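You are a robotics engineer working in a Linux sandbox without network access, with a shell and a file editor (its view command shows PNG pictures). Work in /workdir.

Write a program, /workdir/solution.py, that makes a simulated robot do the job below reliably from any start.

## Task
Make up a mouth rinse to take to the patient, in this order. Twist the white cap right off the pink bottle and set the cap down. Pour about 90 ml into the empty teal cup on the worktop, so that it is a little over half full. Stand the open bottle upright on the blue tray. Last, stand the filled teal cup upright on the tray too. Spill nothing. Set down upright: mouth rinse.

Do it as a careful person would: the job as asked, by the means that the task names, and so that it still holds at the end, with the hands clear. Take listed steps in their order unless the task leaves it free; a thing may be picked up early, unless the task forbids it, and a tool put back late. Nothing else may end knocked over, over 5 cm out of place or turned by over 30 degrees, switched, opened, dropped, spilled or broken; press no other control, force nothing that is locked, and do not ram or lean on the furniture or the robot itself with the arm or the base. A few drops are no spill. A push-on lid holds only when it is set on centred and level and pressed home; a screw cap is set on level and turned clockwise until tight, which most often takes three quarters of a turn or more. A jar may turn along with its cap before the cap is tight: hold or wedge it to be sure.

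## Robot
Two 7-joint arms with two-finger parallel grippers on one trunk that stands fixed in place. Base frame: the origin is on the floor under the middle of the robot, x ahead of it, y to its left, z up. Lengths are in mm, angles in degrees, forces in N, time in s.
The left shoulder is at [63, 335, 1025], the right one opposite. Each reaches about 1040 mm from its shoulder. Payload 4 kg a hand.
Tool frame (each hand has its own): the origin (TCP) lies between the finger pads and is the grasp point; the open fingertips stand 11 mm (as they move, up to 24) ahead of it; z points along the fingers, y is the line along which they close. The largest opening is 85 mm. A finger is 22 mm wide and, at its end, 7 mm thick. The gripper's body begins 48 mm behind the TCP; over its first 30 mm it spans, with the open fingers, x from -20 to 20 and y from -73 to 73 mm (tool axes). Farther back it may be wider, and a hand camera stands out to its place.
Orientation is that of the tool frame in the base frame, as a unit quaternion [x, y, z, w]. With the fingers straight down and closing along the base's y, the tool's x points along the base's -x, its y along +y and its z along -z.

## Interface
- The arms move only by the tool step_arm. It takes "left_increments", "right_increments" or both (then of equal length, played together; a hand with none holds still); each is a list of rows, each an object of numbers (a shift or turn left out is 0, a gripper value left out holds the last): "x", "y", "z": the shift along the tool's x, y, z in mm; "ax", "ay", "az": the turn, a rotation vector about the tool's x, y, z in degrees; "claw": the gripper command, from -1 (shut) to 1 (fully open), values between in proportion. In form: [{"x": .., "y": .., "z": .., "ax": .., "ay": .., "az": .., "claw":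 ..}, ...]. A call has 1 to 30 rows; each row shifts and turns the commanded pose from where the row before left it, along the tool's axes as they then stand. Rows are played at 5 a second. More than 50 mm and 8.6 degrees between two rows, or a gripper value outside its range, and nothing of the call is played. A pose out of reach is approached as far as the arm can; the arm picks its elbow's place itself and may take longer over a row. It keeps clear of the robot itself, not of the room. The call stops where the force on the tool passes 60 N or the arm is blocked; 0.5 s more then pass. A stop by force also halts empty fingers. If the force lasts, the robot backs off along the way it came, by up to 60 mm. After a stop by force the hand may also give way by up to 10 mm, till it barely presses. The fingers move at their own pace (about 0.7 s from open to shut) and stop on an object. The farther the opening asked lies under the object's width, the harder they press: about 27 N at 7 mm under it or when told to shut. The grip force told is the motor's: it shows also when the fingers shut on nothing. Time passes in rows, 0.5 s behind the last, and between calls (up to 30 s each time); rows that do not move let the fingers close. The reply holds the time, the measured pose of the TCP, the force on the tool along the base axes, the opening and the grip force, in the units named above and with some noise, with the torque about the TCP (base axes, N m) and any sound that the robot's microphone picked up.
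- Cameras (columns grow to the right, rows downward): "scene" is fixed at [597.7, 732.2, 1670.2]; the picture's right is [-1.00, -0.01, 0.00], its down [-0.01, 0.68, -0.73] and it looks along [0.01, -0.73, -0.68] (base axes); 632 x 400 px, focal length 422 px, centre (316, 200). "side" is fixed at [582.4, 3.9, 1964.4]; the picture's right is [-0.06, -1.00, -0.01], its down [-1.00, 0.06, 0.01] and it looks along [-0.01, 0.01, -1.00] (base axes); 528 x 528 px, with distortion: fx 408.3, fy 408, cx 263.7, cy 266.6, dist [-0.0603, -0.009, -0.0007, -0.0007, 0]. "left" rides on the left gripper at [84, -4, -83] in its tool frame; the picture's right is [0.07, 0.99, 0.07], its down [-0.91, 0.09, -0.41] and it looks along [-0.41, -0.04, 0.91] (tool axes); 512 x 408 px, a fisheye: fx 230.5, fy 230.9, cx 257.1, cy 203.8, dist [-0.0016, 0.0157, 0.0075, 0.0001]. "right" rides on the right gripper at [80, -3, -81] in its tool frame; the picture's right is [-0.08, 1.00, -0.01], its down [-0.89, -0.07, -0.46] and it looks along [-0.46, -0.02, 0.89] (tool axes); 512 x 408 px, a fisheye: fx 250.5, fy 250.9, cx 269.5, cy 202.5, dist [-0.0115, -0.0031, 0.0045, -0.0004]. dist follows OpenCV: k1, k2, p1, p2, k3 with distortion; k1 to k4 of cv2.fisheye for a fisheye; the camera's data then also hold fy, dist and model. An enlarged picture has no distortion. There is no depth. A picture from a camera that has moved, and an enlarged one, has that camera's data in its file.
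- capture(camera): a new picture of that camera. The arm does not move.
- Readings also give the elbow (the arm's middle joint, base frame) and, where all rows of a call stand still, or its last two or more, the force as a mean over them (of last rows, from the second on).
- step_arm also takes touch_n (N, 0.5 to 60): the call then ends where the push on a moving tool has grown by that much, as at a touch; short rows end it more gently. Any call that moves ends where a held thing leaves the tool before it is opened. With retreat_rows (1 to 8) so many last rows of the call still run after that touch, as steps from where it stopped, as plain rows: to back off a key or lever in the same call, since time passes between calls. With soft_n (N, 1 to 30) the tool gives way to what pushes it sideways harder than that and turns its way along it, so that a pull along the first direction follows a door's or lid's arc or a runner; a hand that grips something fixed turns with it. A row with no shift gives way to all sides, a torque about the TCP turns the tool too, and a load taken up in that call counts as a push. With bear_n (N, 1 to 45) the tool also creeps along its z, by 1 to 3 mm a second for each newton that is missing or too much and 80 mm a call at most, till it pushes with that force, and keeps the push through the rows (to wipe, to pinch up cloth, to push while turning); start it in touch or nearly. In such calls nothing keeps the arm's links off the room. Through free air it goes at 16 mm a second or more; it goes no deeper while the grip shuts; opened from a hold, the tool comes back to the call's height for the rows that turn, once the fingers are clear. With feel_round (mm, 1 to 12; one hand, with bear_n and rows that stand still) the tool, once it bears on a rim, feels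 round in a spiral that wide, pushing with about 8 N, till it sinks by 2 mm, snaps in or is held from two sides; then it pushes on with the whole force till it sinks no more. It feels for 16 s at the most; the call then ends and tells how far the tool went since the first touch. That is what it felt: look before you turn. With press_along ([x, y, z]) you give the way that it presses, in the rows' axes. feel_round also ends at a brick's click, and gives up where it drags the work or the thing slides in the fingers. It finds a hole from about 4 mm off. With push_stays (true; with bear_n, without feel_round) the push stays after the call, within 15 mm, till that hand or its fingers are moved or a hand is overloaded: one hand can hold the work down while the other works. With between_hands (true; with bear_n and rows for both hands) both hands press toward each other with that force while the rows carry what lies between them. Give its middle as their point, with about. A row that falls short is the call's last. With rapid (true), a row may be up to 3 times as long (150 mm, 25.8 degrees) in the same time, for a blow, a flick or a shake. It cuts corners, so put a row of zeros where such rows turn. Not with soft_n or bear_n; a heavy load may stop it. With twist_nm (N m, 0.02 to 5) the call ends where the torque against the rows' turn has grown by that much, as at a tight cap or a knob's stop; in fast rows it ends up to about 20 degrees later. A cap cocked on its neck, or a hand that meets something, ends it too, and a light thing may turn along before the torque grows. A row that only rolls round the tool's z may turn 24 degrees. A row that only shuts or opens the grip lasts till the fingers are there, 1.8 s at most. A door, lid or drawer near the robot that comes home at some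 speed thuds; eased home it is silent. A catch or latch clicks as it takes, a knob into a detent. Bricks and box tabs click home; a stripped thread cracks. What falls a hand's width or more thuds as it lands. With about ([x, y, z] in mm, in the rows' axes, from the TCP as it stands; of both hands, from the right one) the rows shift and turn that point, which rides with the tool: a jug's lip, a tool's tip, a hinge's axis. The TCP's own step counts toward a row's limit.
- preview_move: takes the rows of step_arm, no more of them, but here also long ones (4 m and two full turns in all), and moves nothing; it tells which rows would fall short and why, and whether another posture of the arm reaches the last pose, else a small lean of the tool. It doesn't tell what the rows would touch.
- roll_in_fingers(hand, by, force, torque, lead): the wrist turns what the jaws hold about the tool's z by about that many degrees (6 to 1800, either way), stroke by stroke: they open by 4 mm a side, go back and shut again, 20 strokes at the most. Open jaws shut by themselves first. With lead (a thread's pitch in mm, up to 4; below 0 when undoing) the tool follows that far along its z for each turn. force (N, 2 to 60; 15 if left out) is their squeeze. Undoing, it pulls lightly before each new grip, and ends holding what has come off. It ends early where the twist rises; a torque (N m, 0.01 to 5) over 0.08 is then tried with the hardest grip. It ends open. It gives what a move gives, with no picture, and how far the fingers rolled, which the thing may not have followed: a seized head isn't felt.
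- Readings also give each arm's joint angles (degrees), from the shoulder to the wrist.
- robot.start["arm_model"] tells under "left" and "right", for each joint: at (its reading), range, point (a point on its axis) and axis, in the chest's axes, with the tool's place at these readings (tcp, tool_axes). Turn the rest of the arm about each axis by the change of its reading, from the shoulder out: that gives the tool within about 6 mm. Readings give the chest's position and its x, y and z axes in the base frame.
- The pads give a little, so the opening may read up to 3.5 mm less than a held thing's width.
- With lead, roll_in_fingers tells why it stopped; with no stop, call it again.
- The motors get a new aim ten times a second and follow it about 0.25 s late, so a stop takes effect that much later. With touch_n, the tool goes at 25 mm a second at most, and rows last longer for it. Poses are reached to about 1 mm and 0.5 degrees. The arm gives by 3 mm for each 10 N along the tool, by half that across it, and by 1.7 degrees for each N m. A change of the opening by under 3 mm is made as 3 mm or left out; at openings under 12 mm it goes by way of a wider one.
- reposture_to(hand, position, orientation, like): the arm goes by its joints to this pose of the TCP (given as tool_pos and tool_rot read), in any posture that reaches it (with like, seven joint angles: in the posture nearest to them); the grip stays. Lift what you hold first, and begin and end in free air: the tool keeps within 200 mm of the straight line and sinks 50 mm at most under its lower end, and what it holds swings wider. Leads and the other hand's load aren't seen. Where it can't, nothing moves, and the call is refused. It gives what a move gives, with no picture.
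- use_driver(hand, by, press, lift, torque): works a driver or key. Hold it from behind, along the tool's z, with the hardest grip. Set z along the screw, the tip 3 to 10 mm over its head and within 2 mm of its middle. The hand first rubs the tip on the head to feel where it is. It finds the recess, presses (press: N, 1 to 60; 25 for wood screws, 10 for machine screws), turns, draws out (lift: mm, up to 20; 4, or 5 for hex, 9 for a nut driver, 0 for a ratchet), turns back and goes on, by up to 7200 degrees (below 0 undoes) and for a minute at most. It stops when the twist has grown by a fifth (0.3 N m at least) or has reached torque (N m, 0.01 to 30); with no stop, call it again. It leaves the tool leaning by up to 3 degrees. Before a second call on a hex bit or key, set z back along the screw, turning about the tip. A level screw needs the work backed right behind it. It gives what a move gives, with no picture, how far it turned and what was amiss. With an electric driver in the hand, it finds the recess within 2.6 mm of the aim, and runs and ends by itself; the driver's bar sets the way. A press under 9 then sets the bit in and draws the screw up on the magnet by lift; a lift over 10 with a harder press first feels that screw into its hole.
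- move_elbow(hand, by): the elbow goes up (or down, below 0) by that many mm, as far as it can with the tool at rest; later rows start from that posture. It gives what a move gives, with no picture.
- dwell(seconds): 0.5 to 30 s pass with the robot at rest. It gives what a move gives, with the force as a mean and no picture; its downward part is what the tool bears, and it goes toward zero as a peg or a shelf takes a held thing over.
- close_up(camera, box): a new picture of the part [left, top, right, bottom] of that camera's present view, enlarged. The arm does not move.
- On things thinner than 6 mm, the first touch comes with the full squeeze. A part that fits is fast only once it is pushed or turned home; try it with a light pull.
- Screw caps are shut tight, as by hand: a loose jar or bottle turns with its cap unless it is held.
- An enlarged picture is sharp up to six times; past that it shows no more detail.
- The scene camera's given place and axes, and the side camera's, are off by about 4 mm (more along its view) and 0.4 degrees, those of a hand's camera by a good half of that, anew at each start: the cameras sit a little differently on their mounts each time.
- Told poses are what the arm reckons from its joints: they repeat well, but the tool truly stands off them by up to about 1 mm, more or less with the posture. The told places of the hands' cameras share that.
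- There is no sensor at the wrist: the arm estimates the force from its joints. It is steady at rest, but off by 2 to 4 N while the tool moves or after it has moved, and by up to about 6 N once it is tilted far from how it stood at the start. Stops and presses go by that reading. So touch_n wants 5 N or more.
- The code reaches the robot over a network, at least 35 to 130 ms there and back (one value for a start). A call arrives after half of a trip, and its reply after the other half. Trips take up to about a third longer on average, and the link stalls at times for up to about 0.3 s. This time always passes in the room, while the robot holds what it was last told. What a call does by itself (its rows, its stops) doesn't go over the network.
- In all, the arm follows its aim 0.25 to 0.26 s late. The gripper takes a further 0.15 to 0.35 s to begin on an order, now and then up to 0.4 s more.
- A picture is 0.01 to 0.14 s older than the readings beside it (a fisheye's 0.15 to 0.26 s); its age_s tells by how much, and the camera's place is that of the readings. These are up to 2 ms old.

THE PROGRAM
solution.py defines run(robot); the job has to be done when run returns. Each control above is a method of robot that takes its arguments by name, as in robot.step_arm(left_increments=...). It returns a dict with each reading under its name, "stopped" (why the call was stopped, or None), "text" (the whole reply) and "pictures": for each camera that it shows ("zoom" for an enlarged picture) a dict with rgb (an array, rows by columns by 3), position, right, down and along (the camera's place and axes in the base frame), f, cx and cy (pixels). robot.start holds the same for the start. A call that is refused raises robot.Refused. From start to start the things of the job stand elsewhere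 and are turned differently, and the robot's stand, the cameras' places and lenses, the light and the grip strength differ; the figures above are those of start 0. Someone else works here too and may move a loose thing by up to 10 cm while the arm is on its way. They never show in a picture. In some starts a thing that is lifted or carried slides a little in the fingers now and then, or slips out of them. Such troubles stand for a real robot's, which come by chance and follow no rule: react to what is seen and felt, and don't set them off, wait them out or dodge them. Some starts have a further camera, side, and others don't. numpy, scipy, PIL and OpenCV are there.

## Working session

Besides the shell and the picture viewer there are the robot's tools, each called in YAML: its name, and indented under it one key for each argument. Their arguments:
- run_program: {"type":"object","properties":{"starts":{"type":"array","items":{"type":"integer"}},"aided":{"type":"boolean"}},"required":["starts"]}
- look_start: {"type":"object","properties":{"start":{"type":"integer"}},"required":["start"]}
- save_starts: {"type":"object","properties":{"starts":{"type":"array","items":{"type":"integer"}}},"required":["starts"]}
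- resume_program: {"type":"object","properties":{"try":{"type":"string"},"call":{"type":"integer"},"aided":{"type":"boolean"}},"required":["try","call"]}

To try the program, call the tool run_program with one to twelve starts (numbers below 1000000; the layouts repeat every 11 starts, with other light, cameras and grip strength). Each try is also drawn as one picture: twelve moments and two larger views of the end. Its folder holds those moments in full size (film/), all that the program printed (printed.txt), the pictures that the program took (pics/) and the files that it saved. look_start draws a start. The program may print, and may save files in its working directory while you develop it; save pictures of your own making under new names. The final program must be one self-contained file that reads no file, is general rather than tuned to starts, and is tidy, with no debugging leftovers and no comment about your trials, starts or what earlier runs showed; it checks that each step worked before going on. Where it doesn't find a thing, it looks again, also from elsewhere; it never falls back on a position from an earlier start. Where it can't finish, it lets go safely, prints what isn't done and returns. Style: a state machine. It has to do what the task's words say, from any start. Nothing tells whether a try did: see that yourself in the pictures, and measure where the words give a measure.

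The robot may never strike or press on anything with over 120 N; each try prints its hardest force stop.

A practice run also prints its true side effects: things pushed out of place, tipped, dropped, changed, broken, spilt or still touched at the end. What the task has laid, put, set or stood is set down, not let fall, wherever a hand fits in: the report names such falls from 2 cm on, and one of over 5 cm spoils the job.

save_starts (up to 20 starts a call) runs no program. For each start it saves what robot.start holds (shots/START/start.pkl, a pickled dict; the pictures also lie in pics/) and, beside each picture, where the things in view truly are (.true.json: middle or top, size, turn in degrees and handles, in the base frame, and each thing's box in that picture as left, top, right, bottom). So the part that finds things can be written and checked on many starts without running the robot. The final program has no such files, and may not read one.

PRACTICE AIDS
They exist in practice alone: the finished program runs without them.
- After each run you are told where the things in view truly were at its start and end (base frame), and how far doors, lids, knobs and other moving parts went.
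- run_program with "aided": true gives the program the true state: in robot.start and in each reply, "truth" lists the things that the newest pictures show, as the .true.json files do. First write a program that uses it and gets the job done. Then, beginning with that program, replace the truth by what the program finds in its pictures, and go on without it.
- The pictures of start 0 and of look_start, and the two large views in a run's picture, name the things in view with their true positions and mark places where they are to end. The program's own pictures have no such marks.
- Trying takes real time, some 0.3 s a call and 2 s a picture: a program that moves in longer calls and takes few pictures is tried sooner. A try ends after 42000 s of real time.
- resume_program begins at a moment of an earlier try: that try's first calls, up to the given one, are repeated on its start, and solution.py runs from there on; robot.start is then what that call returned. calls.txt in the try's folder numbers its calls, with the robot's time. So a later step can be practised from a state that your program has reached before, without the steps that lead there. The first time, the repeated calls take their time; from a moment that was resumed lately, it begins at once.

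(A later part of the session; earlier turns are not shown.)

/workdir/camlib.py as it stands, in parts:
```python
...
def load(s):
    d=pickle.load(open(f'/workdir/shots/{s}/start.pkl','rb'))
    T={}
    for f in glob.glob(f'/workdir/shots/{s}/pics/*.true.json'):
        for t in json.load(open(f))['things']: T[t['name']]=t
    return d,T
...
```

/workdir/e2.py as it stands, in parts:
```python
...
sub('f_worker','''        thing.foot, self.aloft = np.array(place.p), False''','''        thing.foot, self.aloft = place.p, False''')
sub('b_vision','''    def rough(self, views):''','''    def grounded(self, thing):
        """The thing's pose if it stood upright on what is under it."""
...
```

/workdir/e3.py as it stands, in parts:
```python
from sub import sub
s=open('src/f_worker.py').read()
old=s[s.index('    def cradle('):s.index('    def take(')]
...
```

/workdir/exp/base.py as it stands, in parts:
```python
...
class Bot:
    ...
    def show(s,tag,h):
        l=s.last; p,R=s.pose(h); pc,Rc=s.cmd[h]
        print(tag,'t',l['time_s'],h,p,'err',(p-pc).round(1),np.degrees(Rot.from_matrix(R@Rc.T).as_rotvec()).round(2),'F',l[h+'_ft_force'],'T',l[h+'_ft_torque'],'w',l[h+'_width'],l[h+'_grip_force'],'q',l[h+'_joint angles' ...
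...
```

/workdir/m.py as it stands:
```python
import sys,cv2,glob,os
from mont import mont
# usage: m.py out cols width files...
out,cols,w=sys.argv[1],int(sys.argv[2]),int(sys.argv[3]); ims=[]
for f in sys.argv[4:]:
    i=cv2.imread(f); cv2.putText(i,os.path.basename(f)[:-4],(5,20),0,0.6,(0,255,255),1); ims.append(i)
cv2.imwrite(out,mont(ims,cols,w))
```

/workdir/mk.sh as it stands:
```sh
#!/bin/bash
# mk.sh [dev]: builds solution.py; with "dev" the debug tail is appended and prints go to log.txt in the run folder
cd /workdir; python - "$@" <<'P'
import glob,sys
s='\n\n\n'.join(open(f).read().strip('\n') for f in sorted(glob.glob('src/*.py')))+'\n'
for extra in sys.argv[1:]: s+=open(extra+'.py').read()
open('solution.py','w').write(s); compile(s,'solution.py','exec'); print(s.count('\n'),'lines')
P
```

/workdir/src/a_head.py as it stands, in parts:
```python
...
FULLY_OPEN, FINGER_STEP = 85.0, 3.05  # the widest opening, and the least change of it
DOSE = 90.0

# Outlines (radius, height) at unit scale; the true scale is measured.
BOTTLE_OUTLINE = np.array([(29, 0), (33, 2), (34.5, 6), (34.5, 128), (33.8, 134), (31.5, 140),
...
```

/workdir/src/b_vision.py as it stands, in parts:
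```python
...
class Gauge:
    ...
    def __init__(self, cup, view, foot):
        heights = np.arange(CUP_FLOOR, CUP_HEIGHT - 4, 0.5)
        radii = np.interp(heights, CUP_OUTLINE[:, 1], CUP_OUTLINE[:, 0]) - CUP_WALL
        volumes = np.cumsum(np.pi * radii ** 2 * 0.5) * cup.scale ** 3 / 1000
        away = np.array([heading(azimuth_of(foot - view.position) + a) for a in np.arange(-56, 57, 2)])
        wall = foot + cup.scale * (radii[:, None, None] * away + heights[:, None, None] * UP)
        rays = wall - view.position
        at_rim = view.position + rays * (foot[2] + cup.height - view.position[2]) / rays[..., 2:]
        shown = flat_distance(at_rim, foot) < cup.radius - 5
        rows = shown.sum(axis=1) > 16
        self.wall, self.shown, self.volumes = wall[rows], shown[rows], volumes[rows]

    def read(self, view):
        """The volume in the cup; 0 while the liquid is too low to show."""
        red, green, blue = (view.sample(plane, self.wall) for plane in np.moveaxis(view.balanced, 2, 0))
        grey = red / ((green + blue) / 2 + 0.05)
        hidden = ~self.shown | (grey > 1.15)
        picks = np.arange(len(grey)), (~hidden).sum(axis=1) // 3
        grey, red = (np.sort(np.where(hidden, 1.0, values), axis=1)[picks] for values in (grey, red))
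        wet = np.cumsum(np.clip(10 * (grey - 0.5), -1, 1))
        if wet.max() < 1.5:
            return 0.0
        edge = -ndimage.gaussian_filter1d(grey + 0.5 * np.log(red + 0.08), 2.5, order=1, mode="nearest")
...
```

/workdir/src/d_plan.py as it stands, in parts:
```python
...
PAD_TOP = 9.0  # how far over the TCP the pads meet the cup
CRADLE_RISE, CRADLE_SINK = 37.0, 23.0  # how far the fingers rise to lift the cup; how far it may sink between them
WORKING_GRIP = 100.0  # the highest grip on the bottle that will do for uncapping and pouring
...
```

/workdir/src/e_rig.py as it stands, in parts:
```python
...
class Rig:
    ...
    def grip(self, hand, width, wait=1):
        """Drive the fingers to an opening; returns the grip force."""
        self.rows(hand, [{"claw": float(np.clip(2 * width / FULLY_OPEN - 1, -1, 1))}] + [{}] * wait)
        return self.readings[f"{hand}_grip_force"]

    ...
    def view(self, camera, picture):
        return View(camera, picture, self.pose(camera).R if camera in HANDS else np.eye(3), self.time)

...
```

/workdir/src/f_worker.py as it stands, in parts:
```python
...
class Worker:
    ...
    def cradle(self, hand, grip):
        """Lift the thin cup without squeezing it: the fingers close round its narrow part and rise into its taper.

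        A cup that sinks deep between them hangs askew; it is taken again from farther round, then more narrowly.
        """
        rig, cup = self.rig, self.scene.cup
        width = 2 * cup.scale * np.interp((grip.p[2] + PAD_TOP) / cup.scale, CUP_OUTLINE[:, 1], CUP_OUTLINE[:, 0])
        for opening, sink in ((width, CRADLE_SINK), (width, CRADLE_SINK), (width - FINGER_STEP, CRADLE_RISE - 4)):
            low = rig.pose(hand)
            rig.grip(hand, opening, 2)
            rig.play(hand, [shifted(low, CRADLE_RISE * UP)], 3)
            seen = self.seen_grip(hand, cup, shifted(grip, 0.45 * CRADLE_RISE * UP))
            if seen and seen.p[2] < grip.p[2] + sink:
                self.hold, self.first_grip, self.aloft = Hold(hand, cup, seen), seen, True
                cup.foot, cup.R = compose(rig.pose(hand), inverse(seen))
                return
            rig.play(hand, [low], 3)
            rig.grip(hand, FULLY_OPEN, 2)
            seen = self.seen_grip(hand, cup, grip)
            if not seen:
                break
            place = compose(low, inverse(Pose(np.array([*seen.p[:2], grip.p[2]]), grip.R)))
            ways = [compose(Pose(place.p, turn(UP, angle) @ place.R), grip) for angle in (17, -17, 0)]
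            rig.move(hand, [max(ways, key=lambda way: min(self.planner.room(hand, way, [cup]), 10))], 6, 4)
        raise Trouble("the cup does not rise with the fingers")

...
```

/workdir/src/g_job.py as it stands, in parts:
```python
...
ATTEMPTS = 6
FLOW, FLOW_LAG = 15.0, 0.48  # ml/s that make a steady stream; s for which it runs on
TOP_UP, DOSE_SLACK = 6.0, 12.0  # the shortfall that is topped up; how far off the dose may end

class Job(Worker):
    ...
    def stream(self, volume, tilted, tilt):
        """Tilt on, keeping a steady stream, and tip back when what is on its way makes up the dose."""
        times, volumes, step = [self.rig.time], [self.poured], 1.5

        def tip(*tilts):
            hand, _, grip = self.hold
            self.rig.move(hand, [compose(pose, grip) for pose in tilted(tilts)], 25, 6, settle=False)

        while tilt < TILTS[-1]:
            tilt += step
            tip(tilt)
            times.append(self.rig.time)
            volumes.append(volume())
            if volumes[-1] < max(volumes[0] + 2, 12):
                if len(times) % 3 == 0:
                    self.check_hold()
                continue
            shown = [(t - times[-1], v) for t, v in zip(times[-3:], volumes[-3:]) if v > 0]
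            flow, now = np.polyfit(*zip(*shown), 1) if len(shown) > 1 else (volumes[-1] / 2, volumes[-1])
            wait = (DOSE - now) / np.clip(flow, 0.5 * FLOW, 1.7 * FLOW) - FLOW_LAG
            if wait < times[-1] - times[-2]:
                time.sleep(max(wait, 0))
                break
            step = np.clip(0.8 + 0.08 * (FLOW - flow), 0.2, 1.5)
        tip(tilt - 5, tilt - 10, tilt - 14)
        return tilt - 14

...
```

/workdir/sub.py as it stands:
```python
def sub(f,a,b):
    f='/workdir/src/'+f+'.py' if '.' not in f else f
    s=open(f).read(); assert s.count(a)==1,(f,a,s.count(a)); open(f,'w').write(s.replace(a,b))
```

run_program:
  starts: [30,37,43,44,45,46,47,48,49,50,51,52]
  aided: true

```text
start 30: the program ran to its end; ended at 364 s after 290 calls; force stops 0; side effects: st rinse cup tipped; spilled 98 ml or g; st rinse cup is still touched; something was spilt; picture: runs/047_start30/film.png
truly, at the start (base frame, mm): mouth rinse bottle middle [716.0, 443.0, 978.0], turned 135.0 degrees; rinse cup middle [903.0, 519.0, 923.0], turned 157.0 degrees; instrument tray middle [550.0, 604.0, 891.0], turned -100.0 degrees; lid middle [716.0, 443.0, 1070.0], turned -145.0 degrees
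truly, at the end (base frame, mm): mouth rinse bottle middle [574.0, 666.0, 982.0], turned 175.0 degrees; rinse cup middle [665.0, 350.0, 1197.0], turned 23.0 degrees; instrument tray middle [550.0, 604.0, 891.0], turned -100.0 degrees
truly, parts that move: surgical motor test button slides from 0 (shut) to 3 (open) mm: -0 at the start, -0 to -0 on the way, -0 at the end; deep cabinet top drawer slides from 0 (shut) to 368 (open) mm: 0 at the start, 0 to 0 on the way, 0 at the end; exam trolley top drawer slides from 0 (shut) to 317 (open) mm: 0 at the start, 0 to 0 on the way, 0 at the end; exam trolley fourth drawer slides from 0 (shut) to 317 (open) mm: 0 at the start, 0 to 0 on the way, 0 at the end
Done, with 97 ml in the cup.

start 37: the program ran to its end; ended at 301 s after 283 calls; force stops 0; side effects: st rinse cup tipped; spilled 88 ml or g; st rinse cup is still touched; something was spilt; picture: runs/047_start37/film.png
truly, at the start (base frame, mm): mouth rinse bottle middle [862.0, -215.0, 948.0], turned 83.0 degrees; rinse cup middle [752.0, -54.0, 895.0], turned 117.0 degrees; instrument tray middle [770.0, 378.0, 863.0], turned -156.0 degrees
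truly, at the end (base frame, mm): mouth rinse bottle middle [832.0, 389.0, 952.0], turned 94.0 degrees; rinse cup middle [700.0, 128.0, 1170.0], turned -136.0 degrees; instrument tray middle [770.0, 378.0, 863.0], turned -156.0 degrees
truly, parts that move: surgical motor test button slides from 0 (shut) to 3 (open) mm: -0 at the start, -0 to -0 on the way, -0 at the end; deep cabinet top drawer slides from 0 (shut) to 360 (open) mm: 0 at the start, 0 to 0 on the way, 0 at the end; exam trolley top drawer slides from 0 (shut) to 310 (open) mm: 0 at the start, 0 to 0 on the way, 0 at the end
Done, with 89 ml in the cup.

start 43: the program ran to its end; ended at 362 s after 340 calls; force stops 0; side effects: st rinse cup tipped; spilled 93 ml or g; st rinse cup is still touched; something was spilt; picture: runs/047_start43/film.png
truly, at the start (base frame, mm): mouth rinse bottle middle [911.0, 14.0, 943.0], turned -70.0 degrees; rinse cup middle [727.0, -7.0, 890.0], turned -75.0 degrees; instrument tray middle [660.0, 464.0, 859.0], turned -180.0 degrees
truly, at the end (base frame, mm): mouth rinse bottle middle [722.0, 454.0, 947.0], turned 5.0 degrees; rinse cup middle [662.0, 261.0, 1169.0], turned -141.0 degrees; instrument tray middle [660.0, 464.0, 859.0], turned -180.0 degrees
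truly, parts that move: surgical motor test button slides from 0 (shut) to 3 (open) mm: -0 at the start, -0 to -0 on the way, -0 at the end; surgical motor power switch turns from -25 (shut) to 25 (open) degrees: -25 at the start, -25 to -25 on the way, -25 at the end; deep cabinet top drawer slides from 0 (shut) to 354 (open) mm: 0 at the start, 0 to 0 on the way, 0 at the end; exam trolley top drawer slides from 0 (shut) to 305 (open) mm: 0 at the start, 0 to 0 on the way, 0 at the end; exam trolley fourth drawer slides from 0 (shut) to 305 (open) mm: 0 at the start, 0 to 0 on the way, 0 at the end; exam trolley third drawer slides from 0 (shut) to 305 (open) mm: 0 at the start, 0 to 0 on the way, 0 at the end
Done, with 91 ml in the cup.

start 44: the program ran to its end; ended at 309 s after 294 calls; force stops 0; side effects: st rinse cup tipped; spilled 89 ml or g; st rinse cup is still touched; something was spilt; picture: runs/047_start44/film.png
truly, at the start (base frame, mm): mouth rinse bottle middle [904.0, -62.0, 979.0], turned -151.0 degrees; rinse cup middle [768.0, -129.0, 924.0], turned -26.0 degrees; instrument tray middle [794.0, 177.0, 892.0], turned -131.0 degrees
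truly, at the end (base frame, mm): mouth rinse bottle middle [847.0, 213.0, 983.0], turned -115.0 degrees; rinse cup middle [699.0, -110.0, 1200.0], turned 66.0 degrees; instrument tray middle [794.0, 177.0, 892.0], turned -131.0 degrees
truly, parts that move: surgical motor test button slides from 0 (shut) to 3 (open) mm: -0 at the start, -0 to -0 on the way, -0 at the end; deep cabinet top drawer slides from 0 (shut) to 369 (open) mm: 0 at the start, 0 to 0 on the way, 0 at the end; exam trolley top drawer slides from 0 (shut) to 318 (open) mm: 0 at the start, 0 to 0 on the way, 0 at the end; exam trolley fourth drawer slides from 0 (shut) to 318 (open) mm: 0 at the start, 0 to 0 on the way, 0 at the end
Done, with 92 ml in the cup.

start 45: the program ran to its end; ended at 325 s after 277 calls; force stops 0; side effects: st rinse cup tipped; spilled 90 ml or g; st rinse cup is still touched; something was spilt; picture: runs/047_start45/film.png
truly, at the start (base frame, mm): mouth rinse bottle middle [790.0, 0.0, 976.0], turned 158.0 degrees; rinse cup middle [710.0, -290.0, 921.0], turned -101.0 degrees; instrument tray middle [620.0, 266.0, 889.0], turned -88.0 degrees
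truly, at the end (base frame, mm): mouth rinse bottle middle [633.0, 326.0, 980.0], turned 163.0 degrees; rinse cup middle [667.0, -14.0, 1200.0], turned 146.0 degrees; instrument tray middle [620.0, 266.0, 889.0], turned -88.0 degrees
truly, parts that move: surgical motor test button slides from 0 (shut) to 3 (open) mm: -0 at the start, -0 to -0 on the way, -0 at the end; deep cabinet top drawer slides from 0 (shut) to 368 (open) mm: 0 at the start, 0 to 0 on the way, 0 at the end; exam trolley top drawer slides from 0 (shut) to 317 (open) mm: 0 at the start, 0 to 0 on the way, 0 at the end; exam trolley fourth drawer slides from 0 (shut) to 317 (open) mm: 0 at the start, 0 to 0 on the way, 0 at the end
Done, with 91 ml in the cup.

start 46: the program ran to its end; ended at 320 s after 280 calls; force stops 0; side effects: st rinse cup tipped; spilled 83 ml or g; st rinse cup is still touched; something was spilt; picture: runs/047_start46/film.png
truly, at the start (base frame, mm): mouth rinse bottle middle [834.0, -225.0, 944.0], turned 22.0 degrees; rinse cup middle [603.0, -11.0, 891.0], turned -23.0 degrees; instrument tray middle [844.0, 337.0, 859.0], turned -133.0 degrees
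truly, at the end (base frame, mm): mouth rinse bottle middle [894.0, 372.0, 948.0], turned 52.0 degrees; rinse cup middle [698.0, 135.0, 1170.0], turned 97.0 degrees; instrument tray middle [844.0, 337.0, 859.0], turned -133.0 degrees
truly, parts that move: surgical motor test button slides from 0 (shut) to 3 (open) mm: -0 at the start, -0 to -0 on the way, -0 at the end; deep cabinet top drawer slides from 0 (shut) to 360 (open) mm: 0 at the start, 0 to 0 on the way, 0 at the end; exam trolley top drawer slides from 0 (shut) to 310 (open) mm: 0 at the start, 0 to 0 on the way, 0 at the end; exam trolley fourth drawer slides from 0 (shut) to 310 (open) mm: 0 at the start, 0 to 0 on the way, 0 at the end; exam trolley third drawer slides from 0 (shut) to 310 (open) mm: 0 at the start, 0 to 0 on the way, 0 at the end
Done, with 85 ml in the cup.

start 47: the program ran to its end; ended at 333 s after 292 calls; force stops 0; side effects: st rinse cup tipped; spilled 93 ml or g; st rinse cup is still touched; something was spilt; picture: runs/047_start47/film.png
truly, at the start (base frame, mm): mouth rinse bottle middle [661.0, -2.0, 935.0], turned 46.0 degrees; rinse cup middle [743.0, -354.0, 882.0], turned 27.0 degrees; instrument tray middle [775.0, 349.0, 851.0], turned -126.0 degrees; lid middle [661.0, -2.0, 1023.0], turned 116.0 degrees
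truly, at the end (base frame, mm): mouth rinse bottle middle [820.0, 391.0, 939.0], turned 116.0 degrees; rinse cup middle [669.0, 92.0, 1154.0], turned -111.0 degrees; instrument tray middle [775.0, 349.0, 851.0], turned -126.0 degrees
truly, parts that move: surgical motor test button slides from 0 (shut) to 3 (open) mm: -0 at the start, -0 to -0 on the way, -0 at the end; exam trolley top drawer slides from 0 (shut) to 305 (open) mm: 0 at the start, 0 to 0 on the way, 0 at the end; deep cabinet top drawer slides from 0 (shut) to 354 (open) mm: 0 at the start, 0 to 0 on the way, 0 at the end; corner cupboard door turns from 0 (shut) to 92 (open) degrees: 0 at the start, 0 to 0 on the way, 0 at the end; exam trolley fourth drawer slides from 0 (shut) to 305 (open) mm: 0 at the start, 0 to 0 on the way, 0 at the end; exam trolley third drawer slides from 0 (shut) to 305 (open) mm: 0 at the start, 0 to 0 on the way, 0 at the end
Done, with 93 ml in the cup.

start 48: the program ran to its end; ended at 312 s after 283 calls; force stops 0; side effects: st rinse cup tipped; spilled 88 ml or g; st rinse cup is still touched; something was spilt; picture: runs/047_start48/film.png
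truly, at the start (base frame, mm): mouth rinse bottle middle [862.0, -215.0, 948.0], turned 83.0 degrees; rinse cup middle [752.0, -54.0, 895.0], turned 117.0 degrees; instrument tray middle [770.0, 378.0, 863.0], turned -156.0 degrees
truly, at the end (base frame, mm): mouth rinse bottle middle [830.0, 389.0, 952.0], turned 94.0 degrees; rinse cup middle [699.0, 126.0, 1168.0], turned -136.0 degrees; instrument tray middle [770.0, 378.0, 863.0], turned -156.0 degrees
truly, parts that move: surgical motor test button slides from 0 (shut) to 3 (open) mm: -0 at the start, -0 to -0 on the way, -0 at the end; deep cabinet top drawer slides from 0 (shut) to 360 (open) mm: 0 at the start, 0 to 0 on the way, 0 at the end; exam trolley top drawer slides from 0 (shut) to 310 (open) mm: 0 at the start, 0 to 0 on the way, 0 at the end; exam trolley fourth drawer slides from 0 (shut) to 310 (open) mm: 0 at the start, 0 to 0 on the way, 0 at the end; exam trolley third drawer slides from 0 (shut) to 310 (open) mm: 0 at the start, 0 to 0 on the way, 0 at the end
Done, with 89 ml in the cup.

start 49: the program ran to its end; ended at 339 s after 305 calls; force stops 0; side effects: st rinse cup tipped; spilled 87 ml or g; st rinse cup is still touched; something was spilt; picture: runs/047_start49/film.png
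truly, at the start (base frame, mm): mouth rinse bottle middle [926.0, -125.0, 958.0], turned 10.0 degrees; rinse cup middle [646.0, -153.0, 904.0], turned 153.0 degrees; instrument tray middle [726.0, 196.0, 873.0], turned -66.0 degrees
truly, at the end (base frame, mm): mouth rinse bottle middle [712.0, 259.0, 962.0], turned 11.0 degrees; rinse cup middle [668.0, -71.0, 1188.0], turned -87.0 degrees; instrument tray middle [726.0, 196.0, 873.0], turned -66.0 degrees; rinse cup middle [759.0, -387.0, 904.0], turned -95.0 degrees
truly, parts that move: surgical motor test button slides from 0 (shut) to 3 (open) mm: -0 at the start, -0 to -0 on the way, -0 at the end; deep cabinet top drawer slides from 0 (shut) to 360 (open) mm: 0 at the start, 0 to 0 on the way, 0 at the end; exam trolley top drawer slides from 0 (shut) to 310 (open) mm: 0 at the start, 0 to 0 on the way, 0 at the end; exam trolley fourth drawer slides from 0 (shut) to 310 (open) mm: 0 at the start, 0 to 0 on the way, 0 at the end
Done, with 91 ml in the cup.

start 50: the program ran to its end; ended at 346 s after 324 calls; force stops 0; side effects: st rinse cup tipped; spilled 84 ml or g; st rinse cup is still touched; something was spilt; picture: runs/047_start50/film.png
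truly, at the start (base frame, mm): mouth rinse bottle middle [972.0, -37.0, 947.0], turned -137.0 degrees; rinse cup middle [842.0, -40.0, 894.0], turned 106.0 degrees; instrument tray middle [829.0, 194.0, 862.0], turned -137.0 degrees
truly, at the end (base frame, mm): mouth rinse bottle middle [882.0, 224.0, 951.0], turned -108.0 degrees; rinse cup middle [698.0, -50.0, 1181.0], turned -54.0 degrees; instrument tray middle [829.0, 194.0, 862.0], turned -137.0 degrees
truly, parts that move: surgical motor test button slides from 0 (shut) to 3 (open) mm: -0 at the start, -0 to -0 on the way, -0 at the end; deep cabinet top drawer slides from 0 (shut) to 360 (open) mm: 0 at the start, 0 to 0 on the way, 0 at the end; exam trolley top drawer slides from 0 (shut) to 310 (open) mm: 0 at the start, 0 to 0 on the way, 0 at the end; exam trolley fourth drawer slides from 0 (shut) to 310 (open) mm: 0 at the start, 0 to 0 on the way, 0 at the end
Done, with 88 ml in the cup.

start 51: the program ran to its end; ended at 338 s after 308 calls; force stops 0; side effects: st rinse cup tipped; spilled 92 ml or g; st rinse cup is still touched; something was spilt; picture: runs/047_start51/film.png
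truly, at the start (base frame, mm): mouth rinse bottle middle [897.0, -261.0, 931.0], turned -33.0 degrees; rinse cup middle [650.0, -203.0, 879.0], turned 170.0 degrees; instrument tray middle [854.0, 320.0, 848.0], turned 79.0 degrees
truly, at the end (base frame, mm): mouth rinse bottle middle [865.0, 236.0, 935.0], turned -33.0 degrees; rinse cup middle [700.0, 105.0, 1160.0], turned 165.0 degrees; instrument tray middle [854.0, 320.0, 848.0], turned 79.0 degrees; lid middle [659.0, 280.0, 847.0], turned 163.0 degrees
truly, parts that move: surgical motor test button slides from 0 (shut) to 3 (open) mm: -0 at the start, -0 to -0 on the way, -0 at the end; surgical motor power switch turns from -25 (shut) to 25 (open) degrees: -25 at the start, -25 to -25 on the way, -25 at the end; deep cabinet top drawer slides from 0 (shut) to 351 (open) mm: 0 at the start, 0 to 0 on the way, 0 at the end; exam trolley top drawer slides from 0 (shut) to 302 (open) mm: 0 at the start, 0 to 0 on the way, 0 at the end; exam trolley fourth drawer slides from 0 (shut) to 302 (open) mm: 0 at the start, 0 to 0 on the way, 0 at the end; exam trolley third drawer slides from 0 (shut) to 302 (open) mm: 0 at the start, 0 to 0 on the way, 0 at the end
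Done, with 91 ml in the cup.

start 52: the program ran to its end; ended at 327 s after 276 calls; force stops 0; side effects: st rinse cup tipped; spilled 89 ml or g; st rinse cup is still touched; something was spilt; picture: runs/047_start52/film.png
truly, at the start (base frame, mm): mouth rinse bottle middle [716.0, 444.0, 978.0], turned 135.0 degrees; rinse cup middle [903.0, 520.0, 923.0], turned 157.0 degrees; instrument tray middle [550.0, 604.0, 891.0], turned -100.0 degrees; lid middle [716.0, 444.0, 1070.0], turned -145.0 degrees
truly, at the end (base frame, mm): mouth rinse bottle middle [576.0, 662.0, 982.0], turned 114.0 degrees; rinse cup middle [664.0, 347.0, 1202.0], turned -10.0 degrees; instrument tray middle [550.0, 604.0, 891.0], turned -100.0 degrees
truly, parts that move: surgical motor test button slides from 0 (shut) to 3 (open) mm: -0 at the start, -0 to -0 on the way, -0 at the end; deep cabinet top drawer slides from 0 (shut) to 368 (open) mm: 0 at the start, 0 to 0 on the way, 0 at the end; exam trolley top drawer slides from 0 (shut) to 317 (open) mm: 0 at the start, 0 to 0 on the way, 0 at the end; exam trolley fourth drawer slides from 0 (shut) to 317 (open) mm: 0 at the start, 0 to 0 on the way, 0 at the end; exam trolley third drawer slides from 0 (shut) to 317 (open) mm: 0 at the start, 0 to 0 on the way, 0 at the end
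Done, with 89 ml in the cup.
```

```bash
cd /workdir; python ct.py '047*'; for s in 30 37 43; do grep -A14 "leg cup" runs/047_start$s/log.txt | grep seen | cut -c1-150 | head -6; done; grep -h " pour " runs/047*/log.txt | cut -c1-200; grep -h -E "SOUND|STOP" runs/04[4-7]*/log.txt | grep -v "come off" | cut -c1-200 | head
```

```text
3 047_start30 left x -19..-0 z 63..45 sh 0.87 0.52 0.52 tilt [13, 2, 3, 3]
3 047_start37 left x -14..-2 z 55..40 sh 0.87 0.84 0.76 tilt [9, 1, 1, 2]
3 047_start43 right x -15..-1 z 51..40 sh 0.85 0.79 0.77 tilt [9, 2, 2, 2]
3 047_start48 left x -12..-6 z 52..39 sh 0.85 0.86 0.84 tilt [6, 1, 1, 2]
3 047_start52 left x -11..-10 z 43..46 sh 0.81 0.76 0.76 tilt [0, 1, 1, 1]
5 047_start49 right x -11..-10 z 44..44 sh 0.89 0.91 0.91 tilt [0, 1, 0]
9 047_start46 right x -10..-9 z 38..37 sh 0.89 0.92 0.88 tilt [1, 0, 0]
14 047_start50 right x -11..-10 z 37..37 sh 0.91 0.89 0.88 tilt [0, 1]
26 047_start44 right x -11..-11 z 36..36 sh 0.84 0.84 0.84 tilt [0, 0]
30 047_start51 left x -11..-10 z 41..42 sh 0.93 0.91 0.86 tilt [2, 2, 2, 2]
31 047_start47 left x -18..-16 z 50..54 sh 0.89 0.82 0.61 tilt [8, 9, 10, 11]
33 047_start45 right x -11..-9 z 45..48 sh 0.92 0.86 0.86 tilt [1, 3, 3]
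[275.7 #244]   seen [-9.8  0.  28.2] p28.0 sh0.87 had [-10.   0.  29.] p28.0 w 84.8 0.0  believed-true [0.6 1.4] z -3.8 tilt 0
[281.1 #247]   seen [-19.2  -0.   62.7] p28.0 sh0.52 had [-10.    0.   45.7] p28.0 w 56.4 1.5  believed-true [ 5.5 -0.1] z 12.5 tilt 13
[286.3 #250]   seen [-0.4 -0.  30.4] p28.0 sh0.86 had [-10.   0.  29.] p28.0 w 84.8 0.3  believed-true [11.   0.1] z -3.1 tilt 0
[293.5 #254]   seen [-9.3 -0.  42. ] p28.0 sh0.84 had [-10.    0.   45.7] p28.0 w 56.4 0.3  believed-true [ 2.1 -0.8] z -5.5 tilt 2
[295.4 #256]   seen [-9.3 -0.  43.2] p28.0 sh0.90 had [-9.3 -0.  42. ] p28.0 w 56.4 1.3  believed-true [ 1.1 -1.6] z -0.5 tilt 3
[297.6 #258]   seen [-9.2 -0.  44.2] p28.0 sh0.93 had [-9.3 -0.  42. ] p28.0 w 56.4 0.6  believed-true [ 1.8 -2.1] z 0.7 tilt 3
[223.2 #237]   seen [-9.   0.  27.7] p28.0 sh0.87 had [-10.    0.   28.4] p28.0 w 85.2 0.0  believed-true [1.7 1.8] z -1.2 tilt 0
[228.2 #240]   seen [-14.4  -0.   55.1] p28.0 sh0.84 had [-10.    0.   45.1] p28.0 w 55.2 1.0  believed-true [ 3.4 -1.9] z 9.4 tilt 9
[233.3 #243]   seen [-2.1 -0.  29.3] p28.0 sh0.76 had [-10.    0.   28.4] p28.0 w 85.2 0.0  believed-true [ 7.7 -3.9] z -0.7 tilt 0
[240.2 #247]   seen [-10.1  -0.   39. ] p28.0 sh0.89 had [-10.    0.   45.1] p28.0 w 55.2 0.3  believed-true [ 1.1 -0.7] z -7.5 tilt 1
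[242.1 #249]   seen [-9.6 -0.  39.7] p28.0 sh0.87 had [-10.1  -0.   39. ] p28.0 w 55.2 0.9  believed-true [ 1.3 -0.3] z 0.0 tilt 2
[244.1 #251]   seen [-9.2 -0.  39.3] p28.0 sh0.95 had [-10.1  -0.   39. ] p28.0 w 55.2 0.1  believed-true [ 1.7 -0.7] z -0.8 tilt 1
[280.3 #293]   seen [-9.1 -0.  28. ] p28.0 sh0.85 had [-10.    0.   27.9] p28.0 w 85.0 0.1  believed-true [1.2 0.8] z -2.6 tilt 0
[285.3 #296]   seen [-15.1  -0.   51.3] p28.0 sh0.79 had [-10.    0.   44.6] p28.0 w 53.5 1.2  believed-true [3.1 2.8] z 4.7 tilt 9
[290.5 #299]   seen [-1.1 -0.  27.7] p28.0 sh0.77 had [-10.    0.   27.9] p28.0 w 85.0 0.0  believed-true [9.  4.4] z -3.1 tilt 0
[297.2 #303]   seen [-9.2  0.  39.5] p28.0 sh0.96 had [-10.    0.   44.6] p28.0 w 54.2 0.5  believed-true [1.7 1.2] z -5.8 tilt 2
[299.1 #305]   seen [-9.9  0.  40.3] p28.0 sh0.90 had [-9.2  0.  39.5] p28.0 w 54.2 0.7  believed-true [1.1 0.3] z 0.1 tilt 2
[301.3 #307]   seen [-9.6  0.  40.4] p28.0 sh0.93 had [-9.2  0.  39.5] p28.0 w 54.2 1.4  believed-true [0.2 0.8] z -0.8 tilt 2
[228.0 #203]  pour 88.8:0 90.4:41 91.0:45 92.5:55 93.4:75 80.2:97
[177.4 #192]  pour 86.1:0 87.5:4 88.9:25 89.3:21 90.3:30 92.2:40 93.1:59 93.5:73 79.6:89
[203.2 #227]  pour 86.4:0 87.4:47 87.6:67 73.8:18 74.9:17 77.0:19 78.1:19 79.7:18 81.1:19 82.7:18 84.0:19 86.1:16 87.1:19 88.5:20 90.5:28 91.5:44 92.5:55 93.2:69 94.5:80 80.1:91
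[191.5 #208]  pour 86.0:0 87.8:4 88.9:13 89.8:19 91.7:34 92.4:49 93.3:65 93.8:84 79.9:92
[183.2 #182]  pour 86.3:0 87.3:52 87.5:25 89.5:18 90.6:30 92.0:51 93.2:67 78.9:91
[194.3 #193]  pour 87.4:0 88.9:10 90.5:22 91.8:39 92.6:57 92.8:71 79.5:85
[179.8 #184]  pour 86.0:0 87.5:2 88.8:18 90.2:23 91.9:38 92.3:55 93.7:64 93.6:77 80.2:93
[187.5 #191]  pour 87.6:0 88.9:13 90.5:25 91.5:37 92.2:50 93.3:67 79.1:89
[213.5 #218]  pour 85.9:0 87.6:24 88.6:64 74.2:22 76.0:22 77.5:22 79.0:22 80.8:21 81.8:22 83.5:22 85.0:22 86.5:22 88.0:23 89.6:28 91.1:38 92.5:52 93.2:69 79.3:91
[233.7 #245]  pour 85.9:0 87.5:10 88.9:10 90.5:20 92.0:38 92.6:56 93.2:70 79.3:88
[199.8 #207]  pour 86.2:0 87.5:16 88.8:14 90.4:18 91.8:36 92.8:50 93.3:64 93.9:75 79.8:91
[203.9 #194]  pour 90.4:0 92.1:39 92.2:56 93.1:70 78.9:89
[304.5 #293] STOP step_arm stopped in row 29 (right hand): the arm was blocked (upper arm on something outside); the commanded pose is now the measured one
[341.0 #323] STOP step_arm stopped in row 29 (right hand): the arm was blocked (upper arm on something outside); the commanded pose is now the measured one
```

```bash
cd /workdir && grep -l "was blocked" runs/04[4-7]*/log.txt | xargs -I{} sh -c 'echo {}; grep -n -E "end cpu|blocked" {} | cut -c1-60'; cat > e4.py <<'E'
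from sub import sub
sub('b_vision','''        self.wall, self.shown, self.volumes = wall[rows], shown[rows], volumes[rows]

    def read(self, view):
        """The volume in the cup; 0 while the liquid is too low to show."""
''','''        self.wall, self.shown, self.volumes = wall[rows], shown[rows], volumes[rows]
        self.highest, self.time = self.volumes[0], -np.inf

    def read(self, view):
        """The volume in the cup, rising no faster than a bottle pours, whatever splashes may suggest."""
        volume = min(self.apparent(view), self.highest + MOST_FLOW * (view.time - self.time))
        self.highest, self.time = max(self.highest, volume), view.time
        return volume

    def apparent(self, view):
        """The volume that the picture shows; 0 while the liquid is too low for that."""
''')
sub('a_head','''DOSE = 90.0
''','''DOSE = 90.0
FLOW, MOST_FLOW = 15.0, 25.0  # ml/s in a steady stream, and at the most
''')
sub('g_job','''FLOW, FLOW_LAG = 15.0, 0.48  # ml/s that make a steady stream; s for which it runs on
''','''FLOW_LAG = 0.48  # s for which the stream runs on
''')
sub('g_job','0.5 * FLOW, 1.7 * FLOW','FLOW / 2, MOST_FLOW')
sub('f_worker','''(width - FINGER_STEP, CRADLE_RISE - 4)):''','''(width - FINGER_STEP, CRADLE_RISE - 5)):''')
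sub('f_worker','''            if seen and seen.p[2] < grip.p[2] + sink:''','''            if seen and np.abs(seen.p - grip.p).sum() < sink:''')
sub('d_plan','37.0, 23.0','37.0, 24.0')
E
python e4.py; ./mk.sh dev; cat res.py; ls exp; cat exp/x8.py 2>/dev/null | head -30; cat noside.py; grep -n "reposture" runs/046_start30/calls.txt runs/047_start30/calls.txt 2>/dev/null | head -20
```

```text
runs/047_start44/log.txt
73:[273.6 #279] end cpu 19
78:[304.5 #293] STOP step_arm stopped in row 29 (right hand)
runs/047_start50/log.txt
83:[309.8 #309] end cpu 23
88:[341.0 #323] STOP step_arm stopped in row 29 (right hand)
1929 lines


# ================= RESUME TAIL (./mk.sh dev res exp/xNN; the experiment sets RES=(run,call) and main(job,robot)) =================
def run(robot):
    import sys; sys.path.insert(0,'/workdir'); import replay, io, contextlib
    with contextlib.redirect_stdout(io.StringIO()): old,ns=replay.replay(*RES)
    for o in (old,old.rig,old.scene,old.planner,*old.scene.things,*old.rig.arms.values()): o.__class__=globals()[type(o).__name__]
    robot.start=old.rig.robot.start; old.rig.robot=robot
    for k,v in Job(robot).__dict__.items(): old.__dict__.setdefault(k,v)
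    for k,v in Scene().__dict__.items(): old.scene.__dict__.setdefault(k,v)
    _J.clear(); _REC.clear(); _J['j']=old; _J['n']=RES[1]
    try: main(old,robot)
    except Exception: print(traceback.format_exc())
    pickle.dump((robot.start,_REC),open('replies.pkl','wb'))
base.py
cupbase.py
e1.py
e10.py
e11.py
e12.py
e2.py
e3.py
e4.py
e5.py
e6.py
e7.py
e8.py
e9.py
miss.py
reach.py
tcap.py
x1.py
x2.py
x3.py
x4.py
x5.py
x6.py
x7.py


_run2=run
def run(robot):
    robot.start['pictures'].pop('side',None)
    _run2(robot)
runs/047_start30/calls.txt:1:1 11.3 s reposture_to
runs/047_start30/calls.txt:3:3 17.0 s reposture_to
runs/047_start30/calls.txt:21:21 25.6 s reposture_to
runs/047_start30/calls.txt:27:27 31.5 s reposture_to
runs/047_start30/calls.txt:30:30 38.7 s reposture_to
runs/047_start30/calls.txt:56:56 68.9 s reposture_to
runs/047_start30/calls.txt:74:74 132.5 s reposture_to
runs/047_start30/calls.txt:84:84 148.2 s reposture_to
runs/047_start30/calls.txt:87:87 158.8 s reposture_to
runs/047_start30/calls.txt:109:109 181.4 s reposture_to
runs/047_start30/calls.txt:205:205 238.3 s reposture_to
runs/047_start30/calls.txt:238:238 269.1 s reposture_to
runs/047_start30/calls.txt:272:272 320.9 s reposture_to
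runs/047_start30/calls.txt:277:277 332.2 s reposture_to
```

```bash
cd /workdir && python - <<'E'
import pickle,glob,numpy as np
for r in ('047_start44','047_start50'):
    st,rec=pickle.load(open(f'runs/{r}/replies.pkl','rb')); print(len(rec))
lo=[]
for f in sorted(glob.glob('runs/04[457]*/replies.pkl')):
    st,rec=pickle.load(open(f,'rb'))
    e=np.array([[*r['left_elbow'],*r['right_elbow']] for c,k,r in rec if 'left_elbow' in r])
    print(f[5:16],e.min(0).round(),e.max(0).round())
E
ls runs/047_start44/film; python m.py o.png 2 660 runs/047_start44/film/$(ls runs/047_start44/film | tail -3 | head -1) runs/047_start50/film/$(ls runs/047_start50/film | tail -3| head -1)
```

```text
279
309
044_start11 [ -37.   -4. 1171.  -39. -451. 1246.] [ 448.  423. 1445.  410. -250. 1436.]
044_start16 [ -38.    8. 1155.  -38. -453. 1257.] [ 414.  415. 1443.  343.  -42. 1444.]
044_start25 [ -38.  -55. 1041.  -37. -441. 1310.] [ 447.  402. 1434.  363. -227. 1441.]
044_start29 [ -38.   11. 1224.  -37. -451. 1123.] [ 389.  396. 1441.  451.  -87. 1436.]
044_start30 [ -38.  157. 1228.  -36. -270. 1112.] [ 418.  463. 1437.  334.  -23. 1430.]
044_start4/ [ -37.   29. 1110.  -38. -421. 1293.] [ 398.  389. 1445.  381. -265. 1430.]
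045_start25 [ -36.  -52. 1057.  -37. -443. 1308.] [ 383.  401. 1443.  364. -227. 1441.]
045_start30 [ -38.  217. 1196.  -37. -269. 1113.] [ 436.  543. 1445.  336.  -25. 1430.]
045_start36 [ -38.  -52. 1058.  -38. -445. 1306.] [ 392.  401. 1443.  366. -227. 1445.]
045_start37 [ -37.   27. 1108.  -37. -420. 1295.] [ 398.  392. 1445.  379. -266. 1430.]
045_start38 [ -37.  -38. 1154.  -39. -439. 1251.] [ 412.  413. 1442.  342.  -33. 1445.]
045_start39 [ -38.   16. 1120.  -38. -392. 1160.] [ 405.  391. 1443.  455.  -88. 1442.]
045_start40 [ -39.   17. 1228.  -37. -467. 1123.] [ 392.  400. 1443.  446. -115. 1434.]
045_start41 [ -38.  162. 1175.  -37. -271. 1111.] [ 436.  542. 1443.  328.  -17. 1430.]
045_start42 [ -39.  -54. 1070.  -37. -428. 1312.] [ 393.  405. 1444.  359. -261. 1431.]
045_start43 [ -38.   86. 1157.  -38. -366. 1165.] [ 458.  453. 1436.  382.  -39. 1441.]
047_start30 [-135.  217. 1198.  -38. -270. 1112.] [ 436.  677. 1441.  334.  -23. 1430.]
047_start37 [ -36.   29. 1109.  -37. -421. 1292.] [ 398.  390. 1445.  382. -265. 1430.]
047_start43 [ -38.   82. 1157.  -38. -367. 1168.] [ 458.  453. 1436.  380.  -25. 1441.]
047_start44 [ -37.    0. 1167.  -39. -457. 1236.] [ 449.  425. 1444.  417. -254. 1436.]
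047_start45 [ -37.  -49. 1136.  -38. -399. 1234.] [ 370.  423. 1440.  356.   33. 1445.]
047_start46 [ -37.   62. 1152.  -38. -371. 1159.] [ 437.  454. 1442.  374.  -85. 1445.]
047_start47 [ -38.  -54. 1058.  -39. -473. 1300.] [ 389.  400. 1444.  363. -243. 1437.]
047_start48 [ -37.   33. 1107.  -39. -420. 1284.] [ 395.  387. 1445.  385. -266. 1431.]
047_start49 [ -38.   78. 1142.  -38. -435. 1254.] [ 420.  428. 1438.  343.  -42. 1445.]
047_start50 [ -38.   41. 1147.  -37. -530. 1154.] [ 412.  391. 1443.  457. -121. 1434.]
047_start51 [ -38.   23. 1238.  -37. -467. 1126.] [ 379.  400. 1440.  457. -115. 1434.]
047_start52 [-132.  163. 1180.  -36. -270. 1115.] [ 436.  667. 1441.  335.  -25. 1430.]
00_0s.png
01_13s.png
02_39s.png
03_57s.png
04_74s.png
05_120s.png
06_137s.png
07_161s.png
08_191s.png
09_227s.png
10_267s.png
11_309s.png
```

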